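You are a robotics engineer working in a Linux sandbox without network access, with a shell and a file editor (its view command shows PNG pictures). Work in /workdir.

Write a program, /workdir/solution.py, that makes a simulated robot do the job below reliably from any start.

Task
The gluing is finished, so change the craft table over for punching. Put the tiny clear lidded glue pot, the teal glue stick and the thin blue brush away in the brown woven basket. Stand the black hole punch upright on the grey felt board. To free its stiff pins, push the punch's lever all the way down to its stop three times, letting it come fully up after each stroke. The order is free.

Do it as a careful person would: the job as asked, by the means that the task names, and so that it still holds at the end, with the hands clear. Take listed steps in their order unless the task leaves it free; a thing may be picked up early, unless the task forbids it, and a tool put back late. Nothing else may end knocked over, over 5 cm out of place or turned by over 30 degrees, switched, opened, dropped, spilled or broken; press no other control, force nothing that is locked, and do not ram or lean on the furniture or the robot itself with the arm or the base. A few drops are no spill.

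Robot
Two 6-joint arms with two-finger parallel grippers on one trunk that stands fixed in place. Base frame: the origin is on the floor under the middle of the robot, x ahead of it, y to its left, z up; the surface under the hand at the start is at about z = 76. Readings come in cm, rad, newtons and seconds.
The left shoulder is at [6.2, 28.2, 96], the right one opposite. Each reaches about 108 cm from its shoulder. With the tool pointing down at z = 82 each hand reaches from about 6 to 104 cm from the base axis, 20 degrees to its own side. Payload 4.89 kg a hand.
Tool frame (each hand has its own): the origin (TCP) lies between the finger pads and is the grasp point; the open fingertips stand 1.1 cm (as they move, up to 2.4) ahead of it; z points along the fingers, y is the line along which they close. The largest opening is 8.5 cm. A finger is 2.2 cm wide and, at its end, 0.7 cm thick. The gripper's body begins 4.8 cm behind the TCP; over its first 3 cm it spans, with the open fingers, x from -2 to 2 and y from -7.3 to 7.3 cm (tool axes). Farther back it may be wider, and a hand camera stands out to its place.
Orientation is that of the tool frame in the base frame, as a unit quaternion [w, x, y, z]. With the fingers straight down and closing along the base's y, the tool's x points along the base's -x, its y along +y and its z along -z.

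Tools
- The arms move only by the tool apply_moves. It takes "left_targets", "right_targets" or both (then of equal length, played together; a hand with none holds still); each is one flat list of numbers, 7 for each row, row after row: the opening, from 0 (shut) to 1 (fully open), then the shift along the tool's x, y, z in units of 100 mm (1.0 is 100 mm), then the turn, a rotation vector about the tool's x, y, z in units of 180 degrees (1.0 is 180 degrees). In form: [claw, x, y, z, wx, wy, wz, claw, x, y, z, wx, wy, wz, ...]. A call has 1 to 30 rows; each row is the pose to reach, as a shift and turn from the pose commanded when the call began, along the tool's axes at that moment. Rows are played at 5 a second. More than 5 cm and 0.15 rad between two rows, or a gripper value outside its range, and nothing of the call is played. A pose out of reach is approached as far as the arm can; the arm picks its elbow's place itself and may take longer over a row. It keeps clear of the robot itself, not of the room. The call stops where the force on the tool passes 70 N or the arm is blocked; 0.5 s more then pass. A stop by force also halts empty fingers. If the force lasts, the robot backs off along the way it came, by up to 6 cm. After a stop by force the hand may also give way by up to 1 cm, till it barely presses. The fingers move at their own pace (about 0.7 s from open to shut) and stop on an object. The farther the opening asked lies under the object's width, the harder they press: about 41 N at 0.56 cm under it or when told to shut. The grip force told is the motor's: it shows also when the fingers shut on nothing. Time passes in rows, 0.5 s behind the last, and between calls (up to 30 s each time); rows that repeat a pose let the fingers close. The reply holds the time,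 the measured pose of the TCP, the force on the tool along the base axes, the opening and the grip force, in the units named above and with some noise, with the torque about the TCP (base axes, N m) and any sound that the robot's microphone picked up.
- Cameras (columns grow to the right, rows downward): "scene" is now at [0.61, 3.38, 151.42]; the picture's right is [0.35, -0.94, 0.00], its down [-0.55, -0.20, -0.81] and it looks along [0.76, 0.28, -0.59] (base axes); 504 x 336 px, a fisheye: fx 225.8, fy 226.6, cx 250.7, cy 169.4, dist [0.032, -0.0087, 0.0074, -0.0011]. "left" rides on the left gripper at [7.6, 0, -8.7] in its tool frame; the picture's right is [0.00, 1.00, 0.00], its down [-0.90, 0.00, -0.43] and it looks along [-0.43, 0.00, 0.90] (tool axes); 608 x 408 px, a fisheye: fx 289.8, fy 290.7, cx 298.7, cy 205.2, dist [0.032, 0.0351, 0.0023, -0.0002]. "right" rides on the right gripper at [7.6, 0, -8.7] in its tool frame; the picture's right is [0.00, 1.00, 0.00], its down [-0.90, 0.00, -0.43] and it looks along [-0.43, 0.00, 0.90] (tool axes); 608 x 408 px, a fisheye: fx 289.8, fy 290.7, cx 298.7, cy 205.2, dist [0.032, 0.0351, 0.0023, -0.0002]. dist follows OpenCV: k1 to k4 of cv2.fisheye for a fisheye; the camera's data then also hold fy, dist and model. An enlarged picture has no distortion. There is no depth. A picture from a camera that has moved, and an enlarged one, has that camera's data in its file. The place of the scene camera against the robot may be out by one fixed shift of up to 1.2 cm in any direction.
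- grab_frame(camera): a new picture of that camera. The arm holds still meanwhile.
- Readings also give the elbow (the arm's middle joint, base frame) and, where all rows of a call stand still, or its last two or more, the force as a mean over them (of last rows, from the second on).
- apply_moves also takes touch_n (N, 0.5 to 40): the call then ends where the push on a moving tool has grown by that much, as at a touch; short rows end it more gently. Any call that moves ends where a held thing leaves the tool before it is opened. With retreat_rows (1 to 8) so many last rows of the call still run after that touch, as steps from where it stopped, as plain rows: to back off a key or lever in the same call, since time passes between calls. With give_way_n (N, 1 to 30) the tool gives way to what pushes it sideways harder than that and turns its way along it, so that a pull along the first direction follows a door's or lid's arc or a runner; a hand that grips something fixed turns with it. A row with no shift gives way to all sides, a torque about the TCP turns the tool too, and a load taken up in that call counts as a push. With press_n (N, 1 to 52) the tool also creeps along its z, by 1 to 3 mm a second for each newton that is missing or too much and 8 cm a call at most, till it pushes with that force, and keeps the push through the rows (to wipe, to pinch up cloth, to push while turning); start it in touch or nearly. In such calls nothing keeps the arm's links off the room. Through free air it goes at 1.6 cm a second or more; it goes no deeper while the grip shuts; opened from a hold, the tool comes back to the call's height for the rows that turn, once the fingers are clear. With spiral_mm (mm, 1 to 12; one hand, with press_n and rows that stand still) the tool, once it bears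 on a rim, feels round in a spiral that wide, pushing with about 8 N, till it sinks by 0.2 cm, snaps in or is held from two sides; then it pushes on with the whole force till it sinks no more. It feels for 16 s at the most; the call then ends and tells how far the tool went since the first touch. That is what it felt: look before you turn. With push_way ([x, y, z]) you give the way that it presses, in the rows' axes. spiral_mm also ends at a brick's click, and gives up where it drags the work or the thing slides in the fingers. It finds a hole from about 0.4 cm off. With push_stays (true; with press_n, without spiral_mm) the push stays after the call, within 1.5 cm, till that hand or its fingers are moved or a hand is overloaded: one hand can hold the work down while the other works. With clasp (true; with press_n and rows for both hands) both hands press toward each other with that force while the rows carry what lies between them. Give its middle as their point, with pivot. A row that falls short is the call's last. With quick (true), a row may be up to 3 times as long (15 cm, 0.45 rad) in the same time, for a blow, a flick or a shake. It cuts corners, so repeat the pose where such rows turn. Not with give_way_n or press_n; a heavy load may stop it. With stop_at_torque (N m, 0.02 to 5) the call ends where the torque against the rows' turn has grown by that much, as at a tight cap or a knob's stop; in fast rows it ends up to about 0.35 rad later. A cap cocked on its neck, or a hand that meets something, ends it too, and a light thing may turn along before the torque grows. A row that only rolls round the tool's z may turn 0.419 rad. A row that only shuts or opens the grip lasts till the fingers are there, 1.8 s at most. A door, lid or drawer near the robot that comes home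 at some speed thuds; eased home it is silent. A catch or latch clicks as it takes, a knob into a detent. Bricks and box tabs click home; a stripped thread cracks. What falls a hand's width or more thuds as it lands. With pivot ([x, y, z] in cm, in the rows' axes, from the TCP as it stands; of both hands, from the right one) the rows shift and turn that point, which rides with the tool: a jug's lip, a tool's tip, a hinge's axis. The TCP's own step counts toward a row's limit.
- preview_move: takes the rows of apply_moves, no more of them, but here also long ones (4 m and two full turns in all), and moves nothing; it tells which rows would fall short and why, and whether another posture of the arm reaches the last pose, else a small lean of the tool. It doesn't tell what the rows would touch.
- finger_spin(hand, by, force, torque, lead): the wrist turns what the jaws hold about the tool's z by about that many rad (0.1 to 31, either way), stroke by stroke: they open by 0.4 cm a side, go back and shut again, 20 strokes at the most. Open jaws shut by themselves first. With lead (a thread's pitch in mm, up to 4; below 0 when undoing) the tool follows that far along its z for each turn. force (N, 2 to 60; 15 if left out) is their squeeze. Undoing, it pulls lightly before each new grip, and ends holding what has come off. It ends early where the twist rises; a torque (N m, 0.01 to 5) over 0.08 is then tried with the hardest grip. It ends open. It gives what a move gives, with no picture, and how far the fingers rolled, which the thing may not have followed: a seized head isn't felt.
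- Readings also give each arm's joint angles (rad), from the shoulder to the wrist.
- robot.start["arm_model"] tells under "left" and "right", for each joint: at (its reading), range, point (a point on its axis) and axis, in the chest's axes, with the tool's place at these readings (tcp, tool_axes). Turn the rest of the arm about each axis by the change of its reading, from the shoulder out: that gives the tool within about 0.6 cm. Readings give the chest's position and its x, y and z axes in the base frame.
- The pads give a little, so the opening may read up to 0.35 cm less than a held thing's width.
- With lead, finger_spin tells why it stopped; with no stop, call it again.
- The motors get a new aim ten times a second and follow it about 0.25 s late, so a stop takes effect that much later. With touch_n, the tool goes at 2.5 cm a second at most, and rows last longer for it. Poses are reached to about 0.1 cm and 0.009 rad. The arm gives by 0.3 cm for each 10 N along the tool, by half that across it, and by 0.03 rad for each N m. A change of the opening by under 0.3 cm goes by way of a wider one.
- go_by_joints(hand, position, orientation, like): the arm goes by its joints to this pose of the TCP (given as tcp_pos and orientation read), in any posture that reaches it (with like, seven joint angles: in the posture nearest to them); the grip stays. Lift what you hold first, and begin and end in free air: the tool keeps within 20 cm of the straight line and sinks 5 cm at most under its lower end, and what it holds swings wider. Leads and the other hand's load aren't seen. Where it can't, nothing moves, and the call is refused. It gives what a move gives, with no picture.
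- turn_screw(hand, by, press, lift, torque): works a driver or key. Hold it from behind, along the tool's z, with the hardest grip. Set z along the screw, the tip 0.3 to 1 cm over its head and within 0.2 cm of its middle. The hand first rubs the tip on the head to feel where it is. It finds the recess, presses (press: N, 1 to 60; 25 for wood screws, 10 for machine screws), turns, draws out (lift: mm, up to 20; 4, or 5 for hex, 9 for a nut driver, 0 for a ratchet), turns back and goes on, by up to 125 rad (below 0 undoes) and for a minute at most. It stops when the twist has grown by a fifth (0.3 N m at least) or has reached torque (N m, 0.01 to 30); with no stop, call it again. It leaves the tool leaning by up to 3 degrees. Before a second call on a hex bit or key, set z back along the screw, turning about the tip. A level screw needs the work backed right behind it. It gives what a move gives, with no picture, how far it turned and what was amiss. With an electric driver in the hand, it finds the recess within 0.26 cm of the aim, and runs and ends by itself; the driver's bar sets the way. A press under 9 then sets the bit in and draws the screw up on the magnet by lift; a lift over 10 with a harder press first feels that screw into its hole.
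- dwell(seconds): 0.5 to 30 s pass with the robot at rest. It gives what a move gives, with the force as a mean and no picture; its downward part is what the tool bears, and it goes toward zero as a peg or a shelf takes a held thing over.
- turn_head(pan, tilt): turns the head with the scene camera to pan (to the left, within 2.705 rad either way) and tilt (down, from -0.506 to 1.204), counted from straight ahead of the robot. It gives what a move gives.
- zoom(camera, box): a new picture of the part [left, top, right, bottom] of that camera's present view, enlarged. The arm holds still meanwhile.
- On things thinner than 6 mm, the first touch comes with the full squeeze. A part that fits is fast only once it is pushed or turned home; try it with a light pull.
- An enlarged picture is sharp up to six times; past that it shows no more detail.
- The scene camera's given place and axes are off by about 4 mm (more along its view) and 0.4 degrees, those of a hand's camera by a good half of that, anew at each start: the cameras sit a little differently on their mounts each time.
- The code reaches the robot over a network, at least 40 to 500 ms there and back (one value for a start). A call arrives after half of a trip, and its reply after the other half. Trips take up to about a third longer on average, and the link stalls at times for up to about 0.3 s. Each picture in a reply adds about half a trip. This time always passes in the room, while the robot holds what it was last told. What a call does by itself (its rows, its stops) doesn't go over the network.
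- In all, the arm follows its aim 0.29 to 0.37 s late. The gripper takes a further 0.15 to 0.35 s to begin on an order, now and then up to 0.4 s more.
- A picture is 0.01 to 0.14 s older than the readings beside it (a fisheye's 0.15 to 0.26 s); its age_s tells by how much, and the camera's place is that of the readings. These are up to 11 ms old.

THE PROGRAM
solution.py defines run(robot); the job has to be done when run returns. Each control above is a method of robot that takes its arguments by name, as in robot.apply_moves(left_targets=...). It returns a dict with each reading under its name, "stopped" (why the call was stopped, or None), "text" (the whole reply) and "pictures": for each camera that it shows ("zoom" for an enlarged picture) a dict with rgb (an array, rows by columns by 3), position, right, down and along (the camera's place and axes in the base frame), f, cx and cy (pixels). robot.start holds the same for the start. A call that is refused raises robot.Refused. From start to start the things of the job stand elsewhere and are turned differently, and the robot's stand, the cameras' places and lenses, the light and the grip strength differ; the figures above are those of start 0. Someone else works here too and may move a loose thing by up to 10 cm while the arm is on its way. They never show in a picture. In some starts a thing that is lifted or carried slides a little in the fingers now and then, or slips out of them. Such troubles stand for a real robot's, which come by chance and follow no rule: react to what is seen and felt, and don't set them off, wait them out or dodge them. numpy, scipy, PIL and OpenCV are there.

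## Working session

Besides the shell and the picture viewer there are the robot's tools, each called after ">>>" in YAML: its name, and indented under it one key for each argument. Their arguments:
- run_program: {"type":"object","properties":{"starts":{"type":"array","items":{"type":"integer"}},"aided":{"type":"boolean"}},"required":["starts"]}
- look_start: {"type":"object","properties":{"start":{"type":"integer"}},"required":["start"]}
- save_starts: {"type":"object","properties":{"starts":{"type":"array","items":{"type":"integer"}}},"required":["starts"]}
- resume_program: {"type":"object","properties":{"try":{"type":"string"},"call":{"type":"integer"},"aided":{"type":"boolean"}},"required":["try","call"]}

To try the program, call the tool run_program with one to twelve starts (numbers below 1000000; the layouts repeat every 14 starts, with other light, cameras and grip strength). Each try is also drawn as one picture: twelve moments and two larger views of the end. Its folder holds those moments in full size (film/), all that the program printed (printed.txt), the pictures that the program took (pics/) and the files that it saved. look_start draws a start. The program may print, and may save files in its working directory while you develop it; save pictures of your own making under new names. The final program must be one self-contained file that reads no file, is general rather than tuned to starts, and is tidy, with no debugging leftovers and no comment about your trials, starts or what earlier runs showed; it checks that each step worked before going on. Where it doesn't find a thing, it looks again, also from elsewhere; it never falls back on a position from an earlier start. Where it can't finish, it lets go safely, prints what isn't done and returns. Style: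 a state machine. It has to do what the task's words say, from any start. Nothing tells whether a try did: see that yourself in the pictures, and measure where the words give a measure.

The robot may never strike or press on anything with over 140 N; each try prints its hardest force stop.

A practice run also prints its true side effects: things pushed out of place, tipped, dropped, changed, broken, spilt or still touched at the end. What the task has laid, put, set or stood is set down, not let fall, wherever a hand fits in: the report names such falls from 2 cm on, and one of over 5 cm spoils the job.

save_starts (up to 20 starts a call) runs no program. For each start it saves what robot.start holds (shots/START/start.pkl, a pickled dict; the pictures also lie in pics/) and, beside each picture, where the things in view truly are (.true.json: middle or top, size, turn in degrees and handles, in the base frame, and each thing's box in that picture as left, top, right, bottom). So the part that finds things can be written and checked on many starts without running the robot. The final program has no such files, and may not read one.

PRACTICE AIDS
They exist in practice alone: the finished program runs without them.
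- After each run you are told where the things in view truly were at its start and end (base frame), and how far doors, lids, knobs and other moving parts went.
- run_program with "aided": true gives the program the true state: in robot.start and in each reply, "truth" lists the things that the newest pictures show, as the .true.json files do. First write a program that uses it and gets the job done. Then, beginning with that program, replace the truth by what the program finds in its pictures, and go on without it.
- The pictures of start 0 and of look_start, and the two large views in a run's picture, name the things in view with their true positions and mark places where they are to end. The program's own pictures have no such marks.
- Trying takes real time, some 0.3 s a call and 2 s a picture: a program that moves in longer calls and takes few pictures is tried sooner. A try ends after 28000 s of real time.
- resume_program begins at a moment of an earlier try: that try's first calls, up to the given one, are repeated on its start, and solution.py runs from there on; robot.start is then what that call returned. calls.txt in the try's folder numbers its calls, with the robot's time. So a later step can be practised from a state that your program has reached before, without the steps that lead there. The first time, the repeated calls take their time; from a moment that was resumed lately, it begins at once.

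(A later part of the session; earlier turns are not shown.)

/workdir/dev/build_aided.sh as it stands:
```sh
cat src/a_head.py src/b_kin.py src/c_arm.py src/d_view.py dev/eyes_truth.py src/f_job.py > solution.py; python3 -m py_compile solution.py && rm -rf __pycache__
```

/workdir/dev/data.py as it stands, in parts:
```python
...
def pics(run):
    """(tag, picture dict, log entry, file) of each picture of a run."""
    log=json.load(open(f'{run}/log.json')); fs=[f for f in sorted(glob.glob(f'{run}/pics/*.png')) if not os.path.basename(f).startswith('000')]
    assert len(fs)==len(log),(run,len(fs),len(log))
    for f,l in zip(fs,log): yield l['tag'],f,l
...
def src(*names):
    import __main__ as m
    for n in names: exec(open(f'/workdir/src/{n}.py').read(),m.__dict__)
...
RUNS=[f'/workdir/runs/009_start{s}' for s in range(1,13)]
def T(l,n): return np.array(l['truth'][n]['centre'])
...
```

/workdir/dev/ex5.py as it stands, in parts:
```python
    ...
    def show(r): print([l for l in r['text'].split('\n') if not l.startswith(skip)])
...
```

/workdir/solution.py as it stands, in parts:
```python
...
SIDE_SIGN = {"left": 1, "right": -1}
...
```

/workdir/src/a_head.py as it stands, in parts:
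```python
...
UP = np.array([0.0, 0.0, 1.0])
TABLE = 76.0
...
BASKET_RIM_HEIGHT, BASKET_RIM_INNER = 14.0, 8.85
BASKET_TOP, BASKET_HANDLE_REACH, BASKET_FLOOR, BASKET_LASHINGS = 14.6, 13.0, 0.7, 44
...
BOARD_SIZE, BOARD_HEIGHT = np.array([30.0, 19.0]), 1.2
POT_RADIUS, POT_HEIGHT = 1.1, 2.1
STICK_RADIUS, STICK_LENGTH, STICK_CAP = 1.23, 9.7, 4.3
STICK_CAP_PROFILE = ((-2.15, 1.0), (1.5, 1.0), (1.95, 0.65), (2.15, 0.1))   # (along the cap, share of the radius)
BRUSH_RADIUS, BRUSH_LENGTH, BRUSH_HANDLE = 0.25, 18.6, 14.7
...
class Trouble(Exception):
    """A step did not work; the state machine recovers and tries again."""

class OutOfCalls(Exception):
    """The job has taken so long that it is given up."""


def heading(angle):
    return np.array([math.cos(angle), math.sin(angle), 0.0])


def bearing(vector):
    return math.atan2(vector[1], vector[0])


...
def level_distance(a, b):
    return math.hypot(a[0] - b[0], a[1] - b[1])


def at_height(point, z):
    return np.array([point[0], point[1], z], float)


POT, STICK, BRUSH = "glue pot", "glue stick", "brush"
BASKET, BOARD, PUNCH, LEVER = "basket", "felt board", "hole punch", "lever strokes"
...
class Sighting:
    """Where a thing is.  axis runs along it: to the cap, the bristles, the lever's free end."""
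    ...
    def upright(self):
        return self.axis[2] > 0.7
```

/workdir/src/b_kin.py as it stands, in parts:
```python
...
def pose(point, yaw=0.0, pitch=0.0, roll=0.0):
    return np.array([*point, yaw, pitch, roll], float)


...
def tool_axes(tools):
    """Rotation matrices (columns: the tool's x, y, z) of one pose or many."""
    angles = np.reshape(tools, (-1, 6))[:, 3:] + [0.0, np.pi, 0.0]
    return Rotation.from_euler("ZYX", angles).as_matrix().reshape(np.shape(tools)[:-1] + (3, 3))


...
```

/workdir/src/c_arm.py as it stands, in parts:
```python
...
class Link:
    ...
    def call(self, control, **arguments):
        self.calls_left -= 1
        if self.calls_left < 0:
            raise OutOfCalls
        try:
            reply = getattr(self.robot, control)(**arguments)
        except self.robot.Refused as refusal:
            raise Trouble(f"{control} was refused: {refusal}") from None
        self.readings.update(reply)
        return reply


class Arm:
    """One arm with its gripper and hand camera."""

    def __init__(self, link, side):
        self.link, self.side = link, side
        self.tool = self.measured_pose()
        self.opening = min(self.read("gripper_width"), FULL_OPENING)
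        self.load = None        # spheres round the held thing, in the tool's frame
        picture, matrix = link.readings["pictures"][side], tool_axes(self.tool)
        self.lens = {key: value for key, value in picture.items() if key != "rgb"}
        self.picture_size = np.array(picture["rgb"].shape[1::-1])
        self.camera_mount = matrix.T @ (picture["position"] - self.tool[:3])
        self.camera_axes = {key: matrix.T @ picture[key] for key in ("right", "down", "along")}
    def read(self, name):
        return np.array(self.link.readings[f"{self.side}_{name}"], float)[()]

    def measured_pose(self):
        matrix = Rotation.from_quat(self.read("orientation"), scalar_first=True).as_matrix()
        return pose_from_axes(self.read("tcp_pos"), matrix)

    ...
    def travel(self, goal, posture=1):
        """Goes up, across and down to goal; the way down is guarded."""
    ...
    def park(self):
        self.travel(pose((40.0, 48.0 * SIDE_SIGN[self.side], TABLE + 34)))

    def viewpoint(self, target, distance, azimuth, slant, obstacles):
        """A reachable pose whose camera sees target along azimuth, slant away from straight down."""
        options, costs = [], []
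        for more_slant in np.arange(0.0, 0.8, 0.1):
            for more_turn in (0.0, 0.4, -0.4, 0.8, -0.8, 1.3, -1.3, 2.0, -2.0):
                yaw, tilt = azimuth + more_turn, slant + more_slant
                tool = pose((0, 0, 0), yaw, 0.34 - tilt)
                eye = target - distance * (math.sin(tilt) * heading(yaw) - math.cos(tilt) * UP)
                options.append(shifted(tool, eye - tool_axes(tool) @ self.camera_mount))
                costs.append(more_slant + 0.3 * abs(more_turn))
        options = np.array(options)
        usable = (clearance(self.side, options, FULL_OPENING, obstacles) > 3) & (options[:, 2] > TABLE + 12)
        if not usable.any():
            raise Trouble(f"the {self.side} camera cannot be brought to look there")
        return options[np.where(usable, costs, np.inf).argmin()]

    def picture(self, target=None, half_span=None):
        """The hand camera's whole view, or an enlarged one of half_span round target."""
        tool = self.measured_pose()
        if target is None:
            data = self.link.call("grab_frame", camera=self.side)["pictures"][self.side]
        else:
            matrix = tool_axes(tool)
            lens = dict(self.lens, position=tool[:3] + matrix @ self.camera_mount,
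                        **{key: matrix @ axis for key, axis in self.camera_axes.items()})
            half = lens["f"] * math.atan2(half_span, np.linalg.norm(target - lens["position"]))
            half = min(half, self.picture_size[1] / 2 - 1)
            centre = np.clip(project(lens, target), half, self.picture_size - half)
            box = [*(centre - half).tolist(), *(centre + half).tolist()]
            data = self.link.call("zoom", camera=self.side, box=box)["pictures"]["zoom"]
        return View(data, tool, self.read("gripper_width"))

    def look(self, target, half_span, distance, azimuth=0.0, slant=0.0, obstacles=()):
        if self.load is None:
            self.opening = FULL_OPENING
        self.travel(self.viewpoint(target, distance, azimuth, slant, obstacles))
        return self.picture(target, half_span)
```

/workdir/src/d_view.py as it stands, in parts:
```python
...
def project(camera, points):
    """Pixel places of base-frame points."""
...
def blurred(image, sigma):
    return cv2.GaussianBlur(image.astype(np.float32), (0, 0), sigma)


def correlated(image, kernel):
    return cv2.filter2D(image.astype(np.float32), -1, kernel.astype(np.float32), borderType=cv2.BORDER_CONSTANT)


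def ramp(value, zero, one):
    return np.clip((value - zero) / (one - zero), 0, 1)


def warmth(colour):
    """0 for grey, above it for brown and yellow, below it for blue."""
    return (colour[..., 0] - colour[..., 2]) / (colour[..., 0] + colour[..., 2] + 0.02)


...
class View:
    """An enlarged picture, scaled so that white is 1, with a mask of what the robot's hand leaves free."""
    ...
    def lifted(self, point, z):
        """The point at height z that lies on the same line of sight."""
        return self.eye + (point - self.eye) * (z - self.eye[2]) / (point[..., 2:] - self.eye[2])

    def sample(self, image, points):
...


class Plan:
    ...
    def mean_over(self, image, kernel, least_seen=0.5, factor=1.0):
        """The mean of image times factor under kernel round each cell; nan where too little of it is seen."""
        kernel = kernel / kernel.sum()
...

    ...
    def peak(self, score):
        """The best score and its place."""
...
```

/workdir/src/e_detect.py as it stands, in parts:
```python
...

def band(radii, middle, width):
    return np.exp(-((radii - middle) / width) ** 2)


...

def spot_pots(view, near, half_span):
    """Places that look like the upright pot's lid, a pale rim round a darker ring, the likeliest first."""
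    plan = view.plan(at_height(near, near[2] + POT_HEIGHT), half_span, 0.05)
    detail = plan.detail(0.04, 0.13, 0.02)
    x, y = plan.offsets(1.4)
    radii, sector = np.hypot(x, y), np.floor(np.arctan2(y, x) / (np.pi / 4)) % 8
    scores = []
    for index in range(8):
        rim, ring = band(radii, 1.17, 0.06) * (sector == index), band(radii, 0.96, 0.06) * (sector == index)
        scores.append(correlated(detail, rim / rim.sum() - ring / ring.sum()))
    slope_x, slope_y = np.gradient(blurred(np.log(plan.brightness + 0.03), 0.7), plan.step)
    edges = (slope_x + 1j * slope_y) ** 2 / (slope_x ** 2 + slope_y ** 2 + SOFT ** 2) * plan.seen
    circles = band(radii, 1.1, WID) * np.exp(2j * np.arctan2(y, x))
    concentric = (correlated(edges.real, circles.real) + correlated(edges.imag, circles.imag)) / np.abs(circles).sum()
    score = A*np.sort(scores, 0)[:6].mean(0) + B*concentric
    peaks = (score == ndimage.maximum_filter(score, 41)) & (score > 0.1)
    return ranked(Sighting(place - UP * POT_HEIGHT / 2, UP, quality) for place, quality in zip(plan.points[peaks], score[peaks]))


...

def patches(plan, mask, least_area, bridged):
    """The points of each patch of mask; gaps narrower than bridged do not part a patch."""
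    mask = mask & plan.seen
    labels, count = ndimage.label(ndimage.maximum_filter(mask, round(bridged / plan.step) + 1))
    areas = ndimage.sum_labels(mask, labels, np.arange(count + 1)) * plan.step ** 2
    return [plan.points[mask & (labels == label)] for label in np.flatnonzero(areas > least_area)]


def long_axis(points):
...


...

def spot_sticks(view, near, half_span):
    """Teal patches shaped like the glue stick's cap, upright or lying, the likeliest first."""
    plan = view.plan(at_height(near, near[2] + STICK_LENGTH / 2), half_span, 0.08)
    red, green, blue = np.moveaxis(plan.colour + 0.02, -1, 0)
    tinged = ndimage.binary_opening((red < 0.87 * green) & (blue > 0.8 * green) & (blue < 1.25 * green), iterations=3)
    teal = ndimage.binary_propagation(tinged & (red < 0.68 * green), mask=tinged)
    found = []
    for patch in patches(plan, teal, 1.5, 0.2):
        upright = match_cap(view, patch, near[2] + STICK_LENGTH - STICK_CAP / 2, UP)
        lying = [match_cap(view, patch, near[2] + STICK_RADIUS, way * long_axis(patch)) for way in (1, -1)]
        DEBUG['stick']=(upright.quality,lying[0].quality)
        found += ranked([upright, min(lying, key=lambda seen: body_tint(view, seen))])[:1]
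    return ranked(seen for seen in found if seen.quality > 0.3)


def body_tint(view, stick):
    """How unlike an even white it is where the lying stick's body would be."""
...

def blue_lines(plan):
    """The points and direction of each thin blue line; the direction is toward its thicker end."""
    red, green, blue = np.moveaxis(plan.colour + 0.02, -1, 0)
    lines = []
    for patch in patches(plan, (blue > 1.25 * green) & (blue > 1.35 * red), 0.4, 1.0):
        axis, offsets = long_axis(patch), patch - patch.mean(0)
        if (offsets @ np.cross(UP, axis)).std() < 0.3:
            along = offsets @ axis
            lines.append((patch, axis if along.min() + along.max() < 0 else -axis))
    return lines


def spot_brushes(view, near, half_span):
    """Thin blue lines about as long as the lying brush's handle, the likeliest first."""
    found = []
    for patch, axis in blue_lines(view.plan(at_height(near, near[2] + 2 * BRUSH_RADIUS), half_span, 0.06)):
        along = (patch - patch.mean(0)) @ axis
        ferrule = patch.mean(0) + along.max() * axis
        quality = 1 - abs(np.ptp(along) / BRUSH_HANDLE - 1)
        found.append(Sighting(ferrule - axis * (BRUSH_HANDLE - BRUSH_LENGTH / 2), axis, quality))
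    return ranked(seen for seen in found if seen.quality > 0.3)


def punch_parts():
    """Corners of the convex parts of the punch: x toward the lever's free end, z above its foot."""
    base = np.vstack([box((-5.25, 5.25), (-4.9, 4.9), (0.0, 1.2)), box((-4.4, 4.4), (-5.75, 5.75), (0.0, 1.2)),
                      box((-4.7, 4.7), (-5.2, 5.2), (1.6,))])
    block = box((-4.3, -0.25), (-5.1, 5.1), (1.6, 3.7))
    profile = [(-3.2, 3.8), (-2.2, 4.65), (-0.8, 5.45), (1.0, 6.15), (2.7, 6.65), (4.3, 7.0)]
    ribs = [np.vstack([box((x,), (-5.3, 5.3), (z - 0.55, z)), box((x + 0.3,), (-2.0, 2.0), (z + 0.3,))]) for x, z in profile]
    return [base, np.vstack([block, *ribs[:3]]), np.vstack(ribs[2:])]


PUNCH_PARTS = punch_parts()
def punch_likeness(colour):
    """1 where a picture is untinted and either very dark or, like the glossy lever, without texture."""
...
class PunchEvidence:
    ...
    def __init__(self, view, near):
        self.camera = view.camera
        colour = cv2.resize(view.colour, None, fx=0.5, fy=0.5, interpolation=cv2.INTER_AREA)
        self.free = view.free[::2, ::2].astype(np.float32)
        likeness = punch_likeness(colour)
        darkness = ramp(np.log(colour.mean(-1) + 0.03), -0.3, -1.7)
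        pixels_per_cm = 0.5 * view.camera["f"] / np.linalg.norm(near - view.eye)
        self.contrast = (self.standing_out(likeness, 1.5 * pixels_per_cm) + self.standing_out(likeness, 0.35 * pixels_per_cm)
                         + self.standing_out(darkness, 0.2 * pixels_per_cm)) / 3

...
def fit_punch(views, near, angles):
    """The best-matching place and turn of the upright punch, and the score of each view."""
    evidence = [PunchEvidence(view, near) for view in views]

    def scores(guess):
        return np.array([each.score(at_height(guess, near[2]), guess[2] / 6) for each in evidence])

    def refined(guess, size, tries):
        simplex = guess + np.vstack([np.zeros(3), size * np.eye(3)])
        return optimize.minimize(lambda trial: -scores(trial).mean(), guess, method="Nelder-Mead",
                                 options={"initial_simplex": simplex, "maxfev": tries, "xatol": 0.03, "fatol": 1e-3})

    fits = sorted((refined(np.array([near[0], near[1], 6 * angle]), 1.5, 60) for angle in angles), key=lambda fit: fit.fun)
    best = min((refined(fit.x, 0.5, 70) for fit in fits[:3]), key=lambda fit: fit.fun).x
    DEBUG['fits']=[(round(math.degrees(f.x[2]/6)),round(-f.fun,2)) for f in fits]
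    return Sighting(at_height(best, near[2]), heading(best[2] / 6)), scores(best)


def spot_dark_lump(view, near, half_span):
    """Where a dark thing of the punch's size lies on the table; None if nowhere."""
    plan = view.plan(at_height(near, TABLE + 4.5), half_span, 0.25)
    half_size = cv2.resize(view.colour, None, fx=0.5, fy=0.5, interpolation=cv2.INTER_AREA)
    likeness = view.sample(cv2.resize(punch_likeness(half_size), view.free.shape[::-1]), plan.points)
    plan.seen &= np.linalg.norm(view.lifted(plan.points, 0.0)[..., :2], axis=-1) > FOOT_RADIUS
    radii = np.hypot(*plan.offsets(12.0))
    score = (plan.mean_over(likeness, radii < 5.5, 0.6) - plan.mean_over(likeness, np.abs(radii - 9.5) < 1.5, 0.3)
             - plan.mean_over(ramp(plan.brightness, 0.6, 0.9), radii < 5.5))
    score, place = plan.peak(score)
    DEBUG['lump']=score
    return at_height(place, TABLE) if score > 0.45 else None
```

```bash
cd /workdir; python3 - <<'E'
s=open('src/e_detect.py').read()
a=s.index('def band'); b=s.index('def patches')
s=s[:a]+'''# Each spot_ function searches half_span round near, on a surface at near's height, and returns
# its sightings, the likeliest first.

def ranked(sightings):
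    return sorted(sightings, key=lambda seen: -seen.quality)


def band(radii, middle, width):
    return np.exp(-((radii - middle) / width) ** 2)


def spot_basket(view, near, half_span):
    """The basket, by its rim: paler than the weave, with evenly spaced lashings."""
    plan = view.plan(near + BASKET_RIM_HEIGHT * UP, half_span + 11, 0.1)
    x, y = plan.offsets(11.0)
    radii, angles = np.hypot(x, y), np.arctan2(y, x)
    rim, weave = band(radii, 9.65, 0.45), band(radii, 8.4, 0.4)
    detail = plan.detail(0.1, 0.4, 0.15)
    lashings = np.hypot(*(plan.mean_over(detail, rim, 0.35, wave(BASKET_LASHINGS * angles)) for wave in (np.cos, np.sin)))
    red, green = plan.colour[..., 0], plan.colour[..., 1]
    brown = np.clip((red - green) / (red + green + 0.02), 0, 0.2)
    browner_inside = plan.mean_over(brown, weave, 0.35) - plan.mean_over(brown, rim, 0.35)
    quality, place = plan.peak(lashings + 2 * browner_inside)
    return [Sighting(at_height(place, near[2]), UP, quality)]


def beyond_board(x, y, axis):
    """How far the offsets x, y from the board's middle lie outside its edge; below 0 inside."""
    lengthwise, crosswise = np.abs(x * axis[0] + y * axis[1]), np.abs(y * axis[0] - x * axis[1])
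    return np.maximum(lengthwise - BOARD_SIZE[0] / 2, crosswise - BOARD_SIZE[1] / 2)


def spot_board(view, near, half_span):
    """The middle of the felt board's top: a grey rectangle without checks."""
    plan = view.plan(near + BOARD_HEIGHT * UP, half_span + 18, 0.25)
    colour = blurred(plan.colour, 1.2)
    brightness = colour.mean(-1)
    tinted = np.maximum(ramp(np.abs(warmth(colour)), 0.04, 0.09), ramp(brightness, 0.85, 0.95))
    felt = 1 - 2 * ndimage.grey_closing(tinted, size=13)
    plan.seen &= brightness > 0.25
    found = []
    for angle in np.radians(np.arange(0, 180, 5)):
        beyond = beyond_board(*plan.offsets(20.0), heading(angle))
        quality, place = plan.peak(plan.mean_over(felt, beyond < 0, 0.4) + plan.mean_over(felt, np.abs(beyond + 1) < 1, 0.4)
                                   - plan.mean_over(felt, np.abs(beyond - 1) < 1, 0.3))
        found.append(Sighting(place, heading(angle), quality))
    return ranked(found)[:1]


def spot_pot(view, near, half_span):
    """The upright pot, by its lid: concentric edges, and a pale rim round a darker ring."""
    plan = view.plan(near + POT_HEIGHT * UP, half_span, 0.05)
    x, y = plan.offsets(1.4)
    radii, angles = np.hypot(x, y), np.arctan2(y, x)
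    detail, rim_shows = plan.detail(0.04, 0.13, 0.02), []
    for eighth in range(8):
        sector = np.floor(angles / (np.pi / 4)) % 8 == eighth
        rim, ring = band(radii, 1.17, 0.06) * sector, band(radii, 0.96, 0.06) * sector
        rim_shows.append(correlated(detail, rim / rim.sum() - ring / ring.sum()))
    slope_x, slope_y = np.gradient(blurred(np.log(plan.brightness + 0.03), 0.7), plan.step)
    edges = (slope_x + 1j * slope_y) ** 2 / (slope_x ** 2 + slope_y ** 2 + 0.01) * plan.seen
    circles = band(radii, 1.1, 0.2) * np.exp(2j * angles)
    concentric = (correlated(edges.real, circles.real) + correlated(edges.imag, circles.imag)) / np.abs(circles).sum()
    score = np.sort(rim_shows, 0)[:6].mean(0) + 1.5 * concentric
    peaks = (score == ndimage.maximum_filter(score, 41)) & (score > 0.5)
    return ranked(Sighting(place - UP * POT_HEIGHT / 2, UP, quality) for place, quality in zip(plan.points[peaks], score[peaks]))


'''+s[b:]
s=s.replace('''def spot_sticks(view, near, half_span):
    """Teal patches shaped like the glue stick's cap, upright or lying, the likeliest first."""
    plan = view.plan(at_height(near, near[2] + STICK_LENGTH / 2), half_span, 0.08)''','''def spot_stick(view, near, half_span):
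    """The glue stick, upright or lying, by its teal cap."""
    plan = view.plan(near + STICK_LENGTH / 2 * UP, half_span, 0.08)''')
s=s.replace("        DEBUG['stick']=(upright.quality,lying[0].quality)\n","")
s=s.replace("""    return ranked(seen for seen in found if seen.quality > 0.3)


def body_tint""","""    return ranked(found)


def body_tint""")
a=s.index('def blue_lines'); b=s.index('def punch_parts')
s=s[:a]+'''def spot_brush(view, near, half_span):
    """The lying brush, by its handle: a thin blue line that is thickest toward the ferrule."""
    plan = view.plan(near + 2 * BRUSH_RADIUS * UP, half_span, 0.06)
    red, green, blue = np.moveaxis(plan.colour + 0.02, -1, 0)
    found = []
    for patch in patches(plan, (blue > 1.25 * green) & (blue > 1.35 * red), 0.4, 1.0):
        axis, offsets = long_axis(patch), patch - patch.mean(0)
        if (offsets @ axis).min() + (offsets @ axis).max() > 0:
            axis = -axis
        if (offsets @ np.cross(UP, axis)).std() < 0.3:
            ferrule = patch.mean(0) + (offsets @ axis).max() * axis
            quality = 1 - abs(np.ptp(offsets @ axis) / BRUSH_HANDLE - 1)
            found.append(Sighting(ferrule - axis * (BRUSH_HANDLE - BRUSH_LENGTH / 2), axis, quality))
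    return ranked(found)


'''+s[b:]
s=s.replace("""    DEBUG['fits']=[(round(math.degrees(f.x[2]/6)),round(-f.fun,2)) for f in fits]
    return Sighting(at_height(best, near[2]), heading(best[2] / 6)), scores(best)""","""    return Sighting(at_height(best, near[2]), heading(best[2] / 6), (scores(best).mean() + scores(best).min()) / 2)""")
s=s.replace('"""The best-matching place and turn of the upright punch, and the score of each view."""','"""The place and turn of the upright punch that match the views best, searched from near at each of angles."""')
a=s.index('def spot_dark_lump')
s=s[:a]+'''def spot_punch(view, near, half_span):
    """The punch's rough place: a dark lump of its size that is not the robot's own stand."""
    plan = view.plan(near + 4.5 * UP, half_span + 11, 0.25)
    likeness = view.sample(cv2.resize(punch_likeness(halved(view.colour)), view.free.shape[::-1]), plan.points)
    plan.seen &= np.linalg.norm(view.lifted(plan.points, 0.0)[..., :2], axis=-1) > FOOT_RADIUS
    radii = np.hypot(*plan.offsets(12.0))
    quality, place = plan.peak(plan.mean_over(likeness - ramp(plan.brightness, 0.6, 0.9), radii < 5.5, 0.6)
                               - plan.mean_over(likeness, np.abs(radii - 9.5) < 1.5, 0.3))
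    return [Sighting(at_height(place, near[2]), UP, quality)]
'''
s=s.replace("""        colour = cv2.resize(view.colour, None, fx=0.5, fy=0.5, interpolation=cv2.INTER_AREA)
        self.free = view.free[::2, ::2].astype(np.float32)
""","""        colour, self.free = halved(view.colour), halved(view.free.astype(np.float32))
""")
open('src/e_detect.py','w').write(s)

s=open('src/d_view.py').read()
s=s.replace("def correlated(","""def halved(image):
    return cv2.resize(image, None, fx=0.5, fy=0.5, interpolation=cv2.INTER_AREA)


def correlated(""")
open('src/d_view.py','w').write(s)

s=open('src/a_head.py').read()
s=s.replace("((-2.15, 1.0), (1.5, 1.0), (1.95, 0.65), (2.15, 0.1))","((-1.75, 1.0), (1.7, 1.0), (2.05, 0.65), (2.15, 0.1))")
s=s.replace('''class OutOfCalls''','''class OutOfSight(Trouble):
    """A hand's camera cannot be brought to look at a place."""


class OutOfCalls''')
open('src/a_head.py','w').write(s)

s=open('src/c_arm.py').read()
a=s.index('    def picture('); b=s.index('    def look(')
s=s[:a]+'''    def picture(self, target, half_span):
        """The hand camera's enlarged view of half_span round target."""
        tool = self.measured_pose()
        matrix = tool_axes(tool)
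        lens = dict(self.lens, position=tool[:3] + matrix @ self.camera_mount,
                    **{key: matrix @ axis for key, axis in self.camera_axes.items()})
        half = lens["f"] * math.atan2(half_span, np.linalg.norm(target - lens["position"]))
        half = min(half, self.picture_size[1] / 2 - 1)
        centre = np.clip(project(lens, target), half, self.picture_size - half)
        return View(self.link.zoom(self.side, centre, half), tool, self.read("gripper_width"), self.load)

'''+s[b:]
s=s.replace('''        self.readings.update(reply)
        return reply
''','''        self.readings.update(reply)
        return reply

    def zoom(self, camera, centre, half):
        box = [*(centre - half).tolist(), *(centre + half).tolist()]
        return self.call("zoom", camera=camera, box=box)["pictures"]["zoom"]

    def head_view(self, target, half_span):
        """Turns the head to target and returns the scene camera's enlarged view of half_span round it."""
        lens = self.robot.start["pictures"]["scene"]
        way = target - lens["position"]
        tilt = math.atan2(-way[2], level_distance(target, lens["position"]))
        self.call("turn_head", pan=bearing(target), tilt=min(tilt, 1.2))
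        half = lens["f"] * math.atan2(half_span, np.linalg.norm(way))
        return View(self.zoom("scene", np.array([lens["cx"], lens["cy"]]), half))
''')
s=s.replace('''raise Trouble(f"the {self.side} camera cannot''','''raise OutOfSight(f"the {self.side} camera cannot''')
s=s.replace('''        self.travel(pose((40.0, 48.0 * SIDE_SIGN[self.side], TABLE + 34)))
''','''        berth = pose((40.0, 48.0 * SIDE_SIGN[self.side], TABLE + 34))
        if np.linalg.norm(self.tool[:3] - berth[:3]) > 1.0:
            self.travel(berth)
''')
open('src/c_arm.py','w').write(s)
E
cat > src/e_eyes.py <<'E'


# ---------------------------------------------------------------------------- searching the table

@dataclass
class Search:
    """How a thing is looked for, and from what quality on a sighting is worth a closer look, or sure."""
    side: str
    spot: object
    height: float
    half_span: float
    distance: float
    possible: float
    sure: float


SEARCHES = {
    POT: Search("left", spot_pot, 1.0, 11.0, 27.0, 1.1, 1.2),
    STICK: Search("left", spot_stick, 5.0, 14.0, 36.0, 0.3, 0.65),
    BRUSH: Search("left", spot_brush, 0.5, 16.0, 36.0, 0.3, 0.7),
    BASKET: Search("left", spot_basket, 8.0, 15.0, 32.0, 0.15, 0.18),
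    BOARD: Search("right", spot_board, 1.0, 26.0, 52.0, 1.4, 1.9),
    PUNCH: Search("right", spot_punch, 3.0, 12.0, 32.0, 0.35, 0.4),
}
# Overlapping parts of the table that together cover each hand's reach.
LOOKOUTS = {"left": ((55, 24), (84, 18), (60, 0), (58, 50), (82, 44), (80, -6)),
            "right": ((52, -6), (52, -42), (50, -66), (78, -42), (78, -10))}
LOOKOUT_SPAN, LOOKOUT_DISTANCE = 25.0, 50.0


class Eyes:
    """Finds things with the cameras and remembers where each was last seen."""

    def __init__(self, left, right):
        self.link, self.arms = left.link, {"left": left, "right": right}
        self.known, self.stowed, self.overviews = {}, {}, {}
        self.close_view = None

    def surest(self, name, view, near, half_span):
        search = SEARCHES[name]
        found = search.spot(view, near, half_span)
        return found[0] if found and found[0].quality > search.sure else None

    def guesses(self, name):
        """Places to look at closely: the last known one, then what kept and new overviews suggest."""
        search = SEARCHES[name]
        lookouts = LOOKOUTS[search.side]
        kept = [lookout for lookout in lookouts if lookout in self.overviews]
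        lookouts = sorted(lookouts, key=lambda lookout: lookout in kept)
        if name in self.known:
            last = self.known[name].centre
            kept, lookouts = [], sorted(lookouts, key=lambda lookout: level_distance(lookout, last))
            yield last
        for lookout, is_new in [(each, False) for each in kept] + [(each, True) for each in lookouts]:
            middle = at_height(lookout, TABLE)
            if is_new:
                self.overviews[lookout] = self.arms[search.side].look(middle, LOOKOUT_SPAN, LOOKOUT_DISTANCE)
            for seen in search.spot(self.overviews[lookout], middle, LOOKOUT_SPAN + 3)[:2]:
                if seen.quality > search.possible:
                    yield seen.centre

    def look_closely(self, name, place):
        """Looks down on place, again if the thing shows off to the side; None if it is not there."""
        search = SEARCHES[name]
        for _ in range(3):
            place = at_height(place, TABLE)
            self.close_view = self.arms[search.side].look(place + search.height * UP, search.half_span, search.distance)
            found = search.spot(self.close_view, place, search.half_span + 1)
            if not found or found[0].quality < search.possible:
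                return None
            if level_distance(found[0].centre, place) < 0.3 * search.half_span:
                return found[0] if found[0].quality > search.sure else None
            place = found[0].centre
        return None

    def measure_punch(self, place):
        """The punch's exact place and turn, from the close view and two slanted ones; None if they disagree."""
        if BOARD in self.known and self.beyond_board(place) < 0:
            place = at_height(place, TABLE + BOARD_HEIGHT)
        search = SEARCHES[PUNCH]
        views = [self.close_view] + [
            self.arms[search.side].look(place + search.height * UP, search.half_span, search.distance, azimuth, 0.7)
            for azimuth in (0.8, -0.8)]
        punch = fit_punch(views, place, np.arange(8) * np.pi / 4)
        return punch if punch.quality > 0.22 else None

    def find(self, name):
        for place in self.guesses(name):
            try:
                seen = self.look_closely(name, place)
                if seen and name == PUNCH:
                    seen = self.measure_punch(seen.centre)
            except OutOfSight:
                continue
            if seen:
                self.known[name] = seen
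                return seen
        raise NotFound(f"the {name} is nowhere to be seen")

    def glance(self, name, half_span):
        """Looks for a thing near its known place from where the hand is now; None if it does not show."""
        search, place = SEARCHES[name], at_height(self.known[name].centre, TABLE)
        seen = self.surest(name, self.arms[search.side].picture(place + search.height * UP, half_span), place, half_span)
        if seen:
            self.known[name] = seen
        return seen

    def glance_at_board(self):
        """Follows the board if the head's camera shows that it has been moved; returns whether it has."""
        place = at_height(self.known[BOARD].centre, TABLE)
        seen = self.surest(BOARD, self.link.head_view(place, 30.0), place, 12.0)
        moved = seen is not None and level_distance(seen.centre, place) > 2.5
        if moved:
            self.known[BOARD] = seen
        return moved

    def punch_looks_unmoved(self):
        """Whether the view from where the hand is now agrees with the punch's known place."""
        punch = self.known[PUNCH]
        seen = fit_punch([self.arms["right"].picture(punch.centre + 3 * UP, 11.0)], punch.centre, [bearing(punch.axis)])
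        return seen.quality > 0.17 and seen.agrees_with(punch)

    def beyond_board(self, points):
        board = self.known[BOARD]
        offsets = points - board.centre
        return beyond_board(offsets[..., 0], offsets[..., 1], board.axis)

    def punch_is_on_board(self):
        punch = self.known[PUNCH]
        base = punch.centre + Rotation.from_euler("z", bearing(punch.axis)).apply(PUNCH_PARTS[0])
        return self.beyond_board(base).max() < 0

    def is_in_basket(self, name):
        """Looks into the basket, from the sides too if the thing does not show from above."""
        search = SEARCHES[BASKET]
        floor = self.find(BASKET).centre + BASKET_FLOOR * UP
        for azimuth in (None, 0.0, 1.5):
            view = self.close_view if azimuth is None else self.arms["left"].look(
                floor + 4 * UP, search.half_span, search.distance + 4, azimuth, 0.3)
            if any(seen.quality > SEARCHES[name].possible and level_distance(seen.centre, floor) < 6.5
                   for seen in SEARCHES[name].spot(view, floor, 12.0)):
                return True
        return False

    def note_stowed(self, name, spheres):
        self.stowed[name] = spheres - [*self.known[BASKET].centre, 0.0]

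    def contents(self, but):
        """Spheres round what else has been put in the basket."""
        others = [spheres for name, spheres in self.stowed.items() if name != but]
        return np.vstack([np.zeros((0, 4)), *others]) + [*self.known[BASKET].centre, 0.0]
E
python3 - <<'E'
s=open('/workdir/src/a_head.py').read()
s=s.replace('''class OutOfCalls''','''class NotFound(Trouble):
    """The whole table has been searched in vain."""


class OutOfCalls''')
s=s.replace('''        return self.axis[2] > 0.7
''','''        return self.axis[2] > 0.7

    def agrees_with(self, other):
        return level_distance(self.centre, other.centre) < 1.0 and self.axis @ other.axis > 0.99
''')
open('/workdir/src/a_head.py','w').write(s)
E
cd dev; sed -i 's/spot_pots/spot_pot/; s/spot_sticks/spot_stick/; s/spot_brushes/spot_brush/; s/+f"{min(DEBUG\[.stick.\]):.2f}"//' p7.py; python3 p7.py stick | cut -c1-200; cat > q5.py <<'E'
from data import *; src('a_head','b_kin','d_view','e_detect')
rng=np.random.default_rng(0)
for r in RUNS:
    P=list(pics(r)); out=r[-3:]
    for i,near in ((19,(52,-6)),(21,(52,-42)),(22,None),(29,None)):
        if i>=len(P) or (i==29 and P[i][0]!='find hole punch'): continue
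        l=P[i][2]; t=T(l,'hole punch') if 'hole punch' in l['truth'] else np.zeros(3); s=spot_punch(view(*P[i][1:]),at_height(t if near is None else near,76),13 if near is None else 28)[0]
        out+=f' {i}:{s.quality:.2f} {level_distance(s.centre,t):.1f}'
    for i in (0,2,7,8,12,13,18):
        l=P[i][2]; t=T(l,'woven basket'); s=spot_basket(view(*P[i][1:]),at_height(t,76),16)[0]; out+=f' b{i}:{s.quality:.2f} {level_distance(s.centre,t):.1f}'
    for tag,f,l in P:
        if tag=='confirm hole punch' and l['width']>2:
            t=T(l,'hole punch')-1.9*UP; a=math.radians(l['truth']['hole punch']['yaw']-90); v=view(f,l); n=0
            for k in range(30):
                w=Sighting(t+rng.uniform(2.5,10)*heading(rng.uniform(0,7)),heading(a)); s=fit_punch([v],w.centre,[a]); n+= s.quality>0.17 and s.agrees_with(w)
            out+=f' false accepts {n}'; break
    print(out)
E
python3 q5.py
```

```text
rt1 | 0.92[0.20,-1.15]L | 0.87[-0.17,-0.34]U | 0.96[-0.20,-0.23]U | 0.90[0.05,-0.24]U | 0.84[-0.25,-0.23]U | 0.84[-0.26,-0.23]U
rt2 | 0.88[0.56,-0.70]L | 0.76[0.06,-0.31]U | 0.91[0.01,-0.03]U | 0.94[0.08,-0.04]U | 0.83[-0.18,-0.06]U | 0.84[-0.16,-0.06]U
rt3 | 0.39[-1.49,-1.61]L | 0.24[2.37,-2.19]L | 0.96[0.21,0.12]U | 0.91[0.52,0.12]U | 0.86[0.16,0.18]U | 0.85[0.18,0.15]U
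rt4 | | 0.51[-1.43,-0.04]L | 0.92[-0.09,-0.15]U | 0.92[0.01,-0.16]U | 0.89[-0.27,-0.19]U | 0.89[-0.21,-0.17]U
rt5 | 0.88[0.10,-0.36]U | 0.94[0.11,-0.23]U | 0.97[0.03,-0.19]U | 0.88[0.19,-0.15]U | 0.89[0.02,-0.16]U | 0.89[0.03,-0.14]U
rt6 | 0.94[-0.09,-0.20]U | | 0.97[-0.06,-0.07]U | 0.97[0.15,-0.04]U | 0.88[-0.09,-0.05]U | 0.87[-0.05,-0.08]U
rt7 | 0.91[0.53,-0.21]U | 0.91[0.11,0.06]U | 0.94[0.06,-0.15]U | 0.90[0.28,-0.20]U | 0.86[-0.03,-0.21]U | 0.85[0.00,-0.22]U
rt8 | | 0.92[-0.29,-0.02]U | 0.93[-0.22,0.10]U | 0.93[-0.14,0.16]U | 0.83[-0.38,0.10]U | 0.83[-0.41,0.13]U
rt9 | 0.94[0.27,-0.08]U | | 0.98[0.16,-0.13]U | 0.95[0.20,-0.26]U | 0.87[0.21,-0.04]U | 0.86[0.17,-0.08]U
t10 | 0.87[0.42,-0.42]U | 0.87[0.06,-0.40]U | 0.92[0.13,-0.20]U | 0.90[0.21,-0.30]U | 0.86[-0.06,-0.25]U | 0.87[-0.05,-0.27]U
t11 | | 0.91[-0.10,-0.29]U | 0.92[0.11,-0.09]U | 0.92[0.27,-0.05]U | 0.86[-0.10,-0.08]U | 0.87[-0.10,-0.08]U
t12 | 0.95[-0.23,0.01]U | | 0.97[-0.09,0.01]U | 0.93[0.16,-0.05]U | 0.85[-0.17,0.03]U | 0.85[-0.14,0.06]U
rt1 19:0.06 48.9 21:0.86 0.5 22:0.92 0.0 29:0.95 0.4 b0:0.30 0.4 b2:0.06 22.4 b7:0.24 0.4 b8:0.27 0.3 b12:0.25 0.3 b13:0.26 0.3 b18:0.26 0.3 false accepts 0
rt2 19:0.28 28.2 21:0.96 1.0 22:0.94 0.8 29:0.96 0.9 b0:0.27 0.1 b2:0.11 5.8 b7:0.26 0.4 b8:0.26 0.2 b12:0.24 0.4 b13:0.25 0.2 b18:0.25 0.2 false accepts 0
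rt3 19:0.28 50.9 21:0.88 0.9 22:0.94 0.0 29:0.80 1.4 b0:0.32 0.3 b2:0.09 17.8 b7:0.25 0.6 b8:0.31 0.3 b12:0.24 0.6 b13:0.31 0.3 b18:0.31 0.3 false accepts 0
rt4 19:0.14 26.2 21:0.95 0.9 22:0.92 0.2 29:0.96 0.6 b0:0.28 0.1 b2:0.11 9.9 b7:0.24 0.4 b8:0.26 0.3 b12:0.23 0.4 b13:0.25 0.4 b18:0.25 0.3 false accepts 0
rt5 19:0.13 50.0 21:0.93 0.9 22:0.90 0.8 b0:0.30 0.2 b2:0.07 18.7 b7:0.29 0.6 b8:0.29 0.4 b12:0.24 0.6 b13:0.28 0.4 b18:0.28 0.4 false accepts 0
rt6 19:0.08 26.1 21:0.95 1.1 22:0.91 0.2 29:0.96 0.8 b0:0.30 0.1 b2:0.09 15.6 b7:0.29 0.4 b8:0.29 0.2 b12:0.25 0.4 b13:0.29 0.1 b18:0.29 0.1 false accepts 0
rt7 19:0.93 1.2 21:0.94 0.7 22:0.89 0.4 29:0.81 2.7 b0:0.28 0.1 b2:0.09 13.4 b7:0.21 0.4 b8:0.28 0.3 b12:0.22 0.4 b13:0.28 0.3 b18:0.28 0.3 false accepts 1
rt8 19:0.31 30.1 21:0.65 2.0 22:0.82 1.5 b0:0.28 0.2 b2:0.08 17.8 b7:0.25 0.2 b8:0.26 0.2 b12:0.23 0.1 b13:0.25 0.2 b18:0.24 0.2 false accepts 0
rt9 19:0.12 49.6 21:0.91 0.9 22:0.93 0.2 b0:0.30 0.3 b2:0.03 22.6 b7:0.29 0.5 b8:0.28 0.4 b12:0.25 0.6 b13:0.28 0.3 b18:0.27 0.4
t10 19:0.07 57.5 21:0.90 0.2 22:0.94 0.2 29:0.97 0.4 b0:0.31 0.3 b2:0.09 27.9 b7:0.23 0.5 b8:0.28 0.3 b12:0.21 0.6 b13:0.28 0.3 b18:0.28 0.3 false accepts 1
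t11 19:0.13 20.7 21:0.92 0.7 22:0.90 0.8 b0:0.26 0.1 b2:0.06 26.5 b7:0.22 0.4 b8:0.27 0.3 b12:0.21 0.5 b13:0.25 0.3 b18:0.25 0.3
t12 19:0.02 44.5 21:0.89 0.3 22:0.94 0.0 29:0.97 0.4 b0:0.32 0.1 b2:0.08 28.2 b7:0.26 0.3 b8:0.29 0.1 b12:0.25 0.3 b13:0.28 0.1 b18:0.28 0.0 false accepts 0
```

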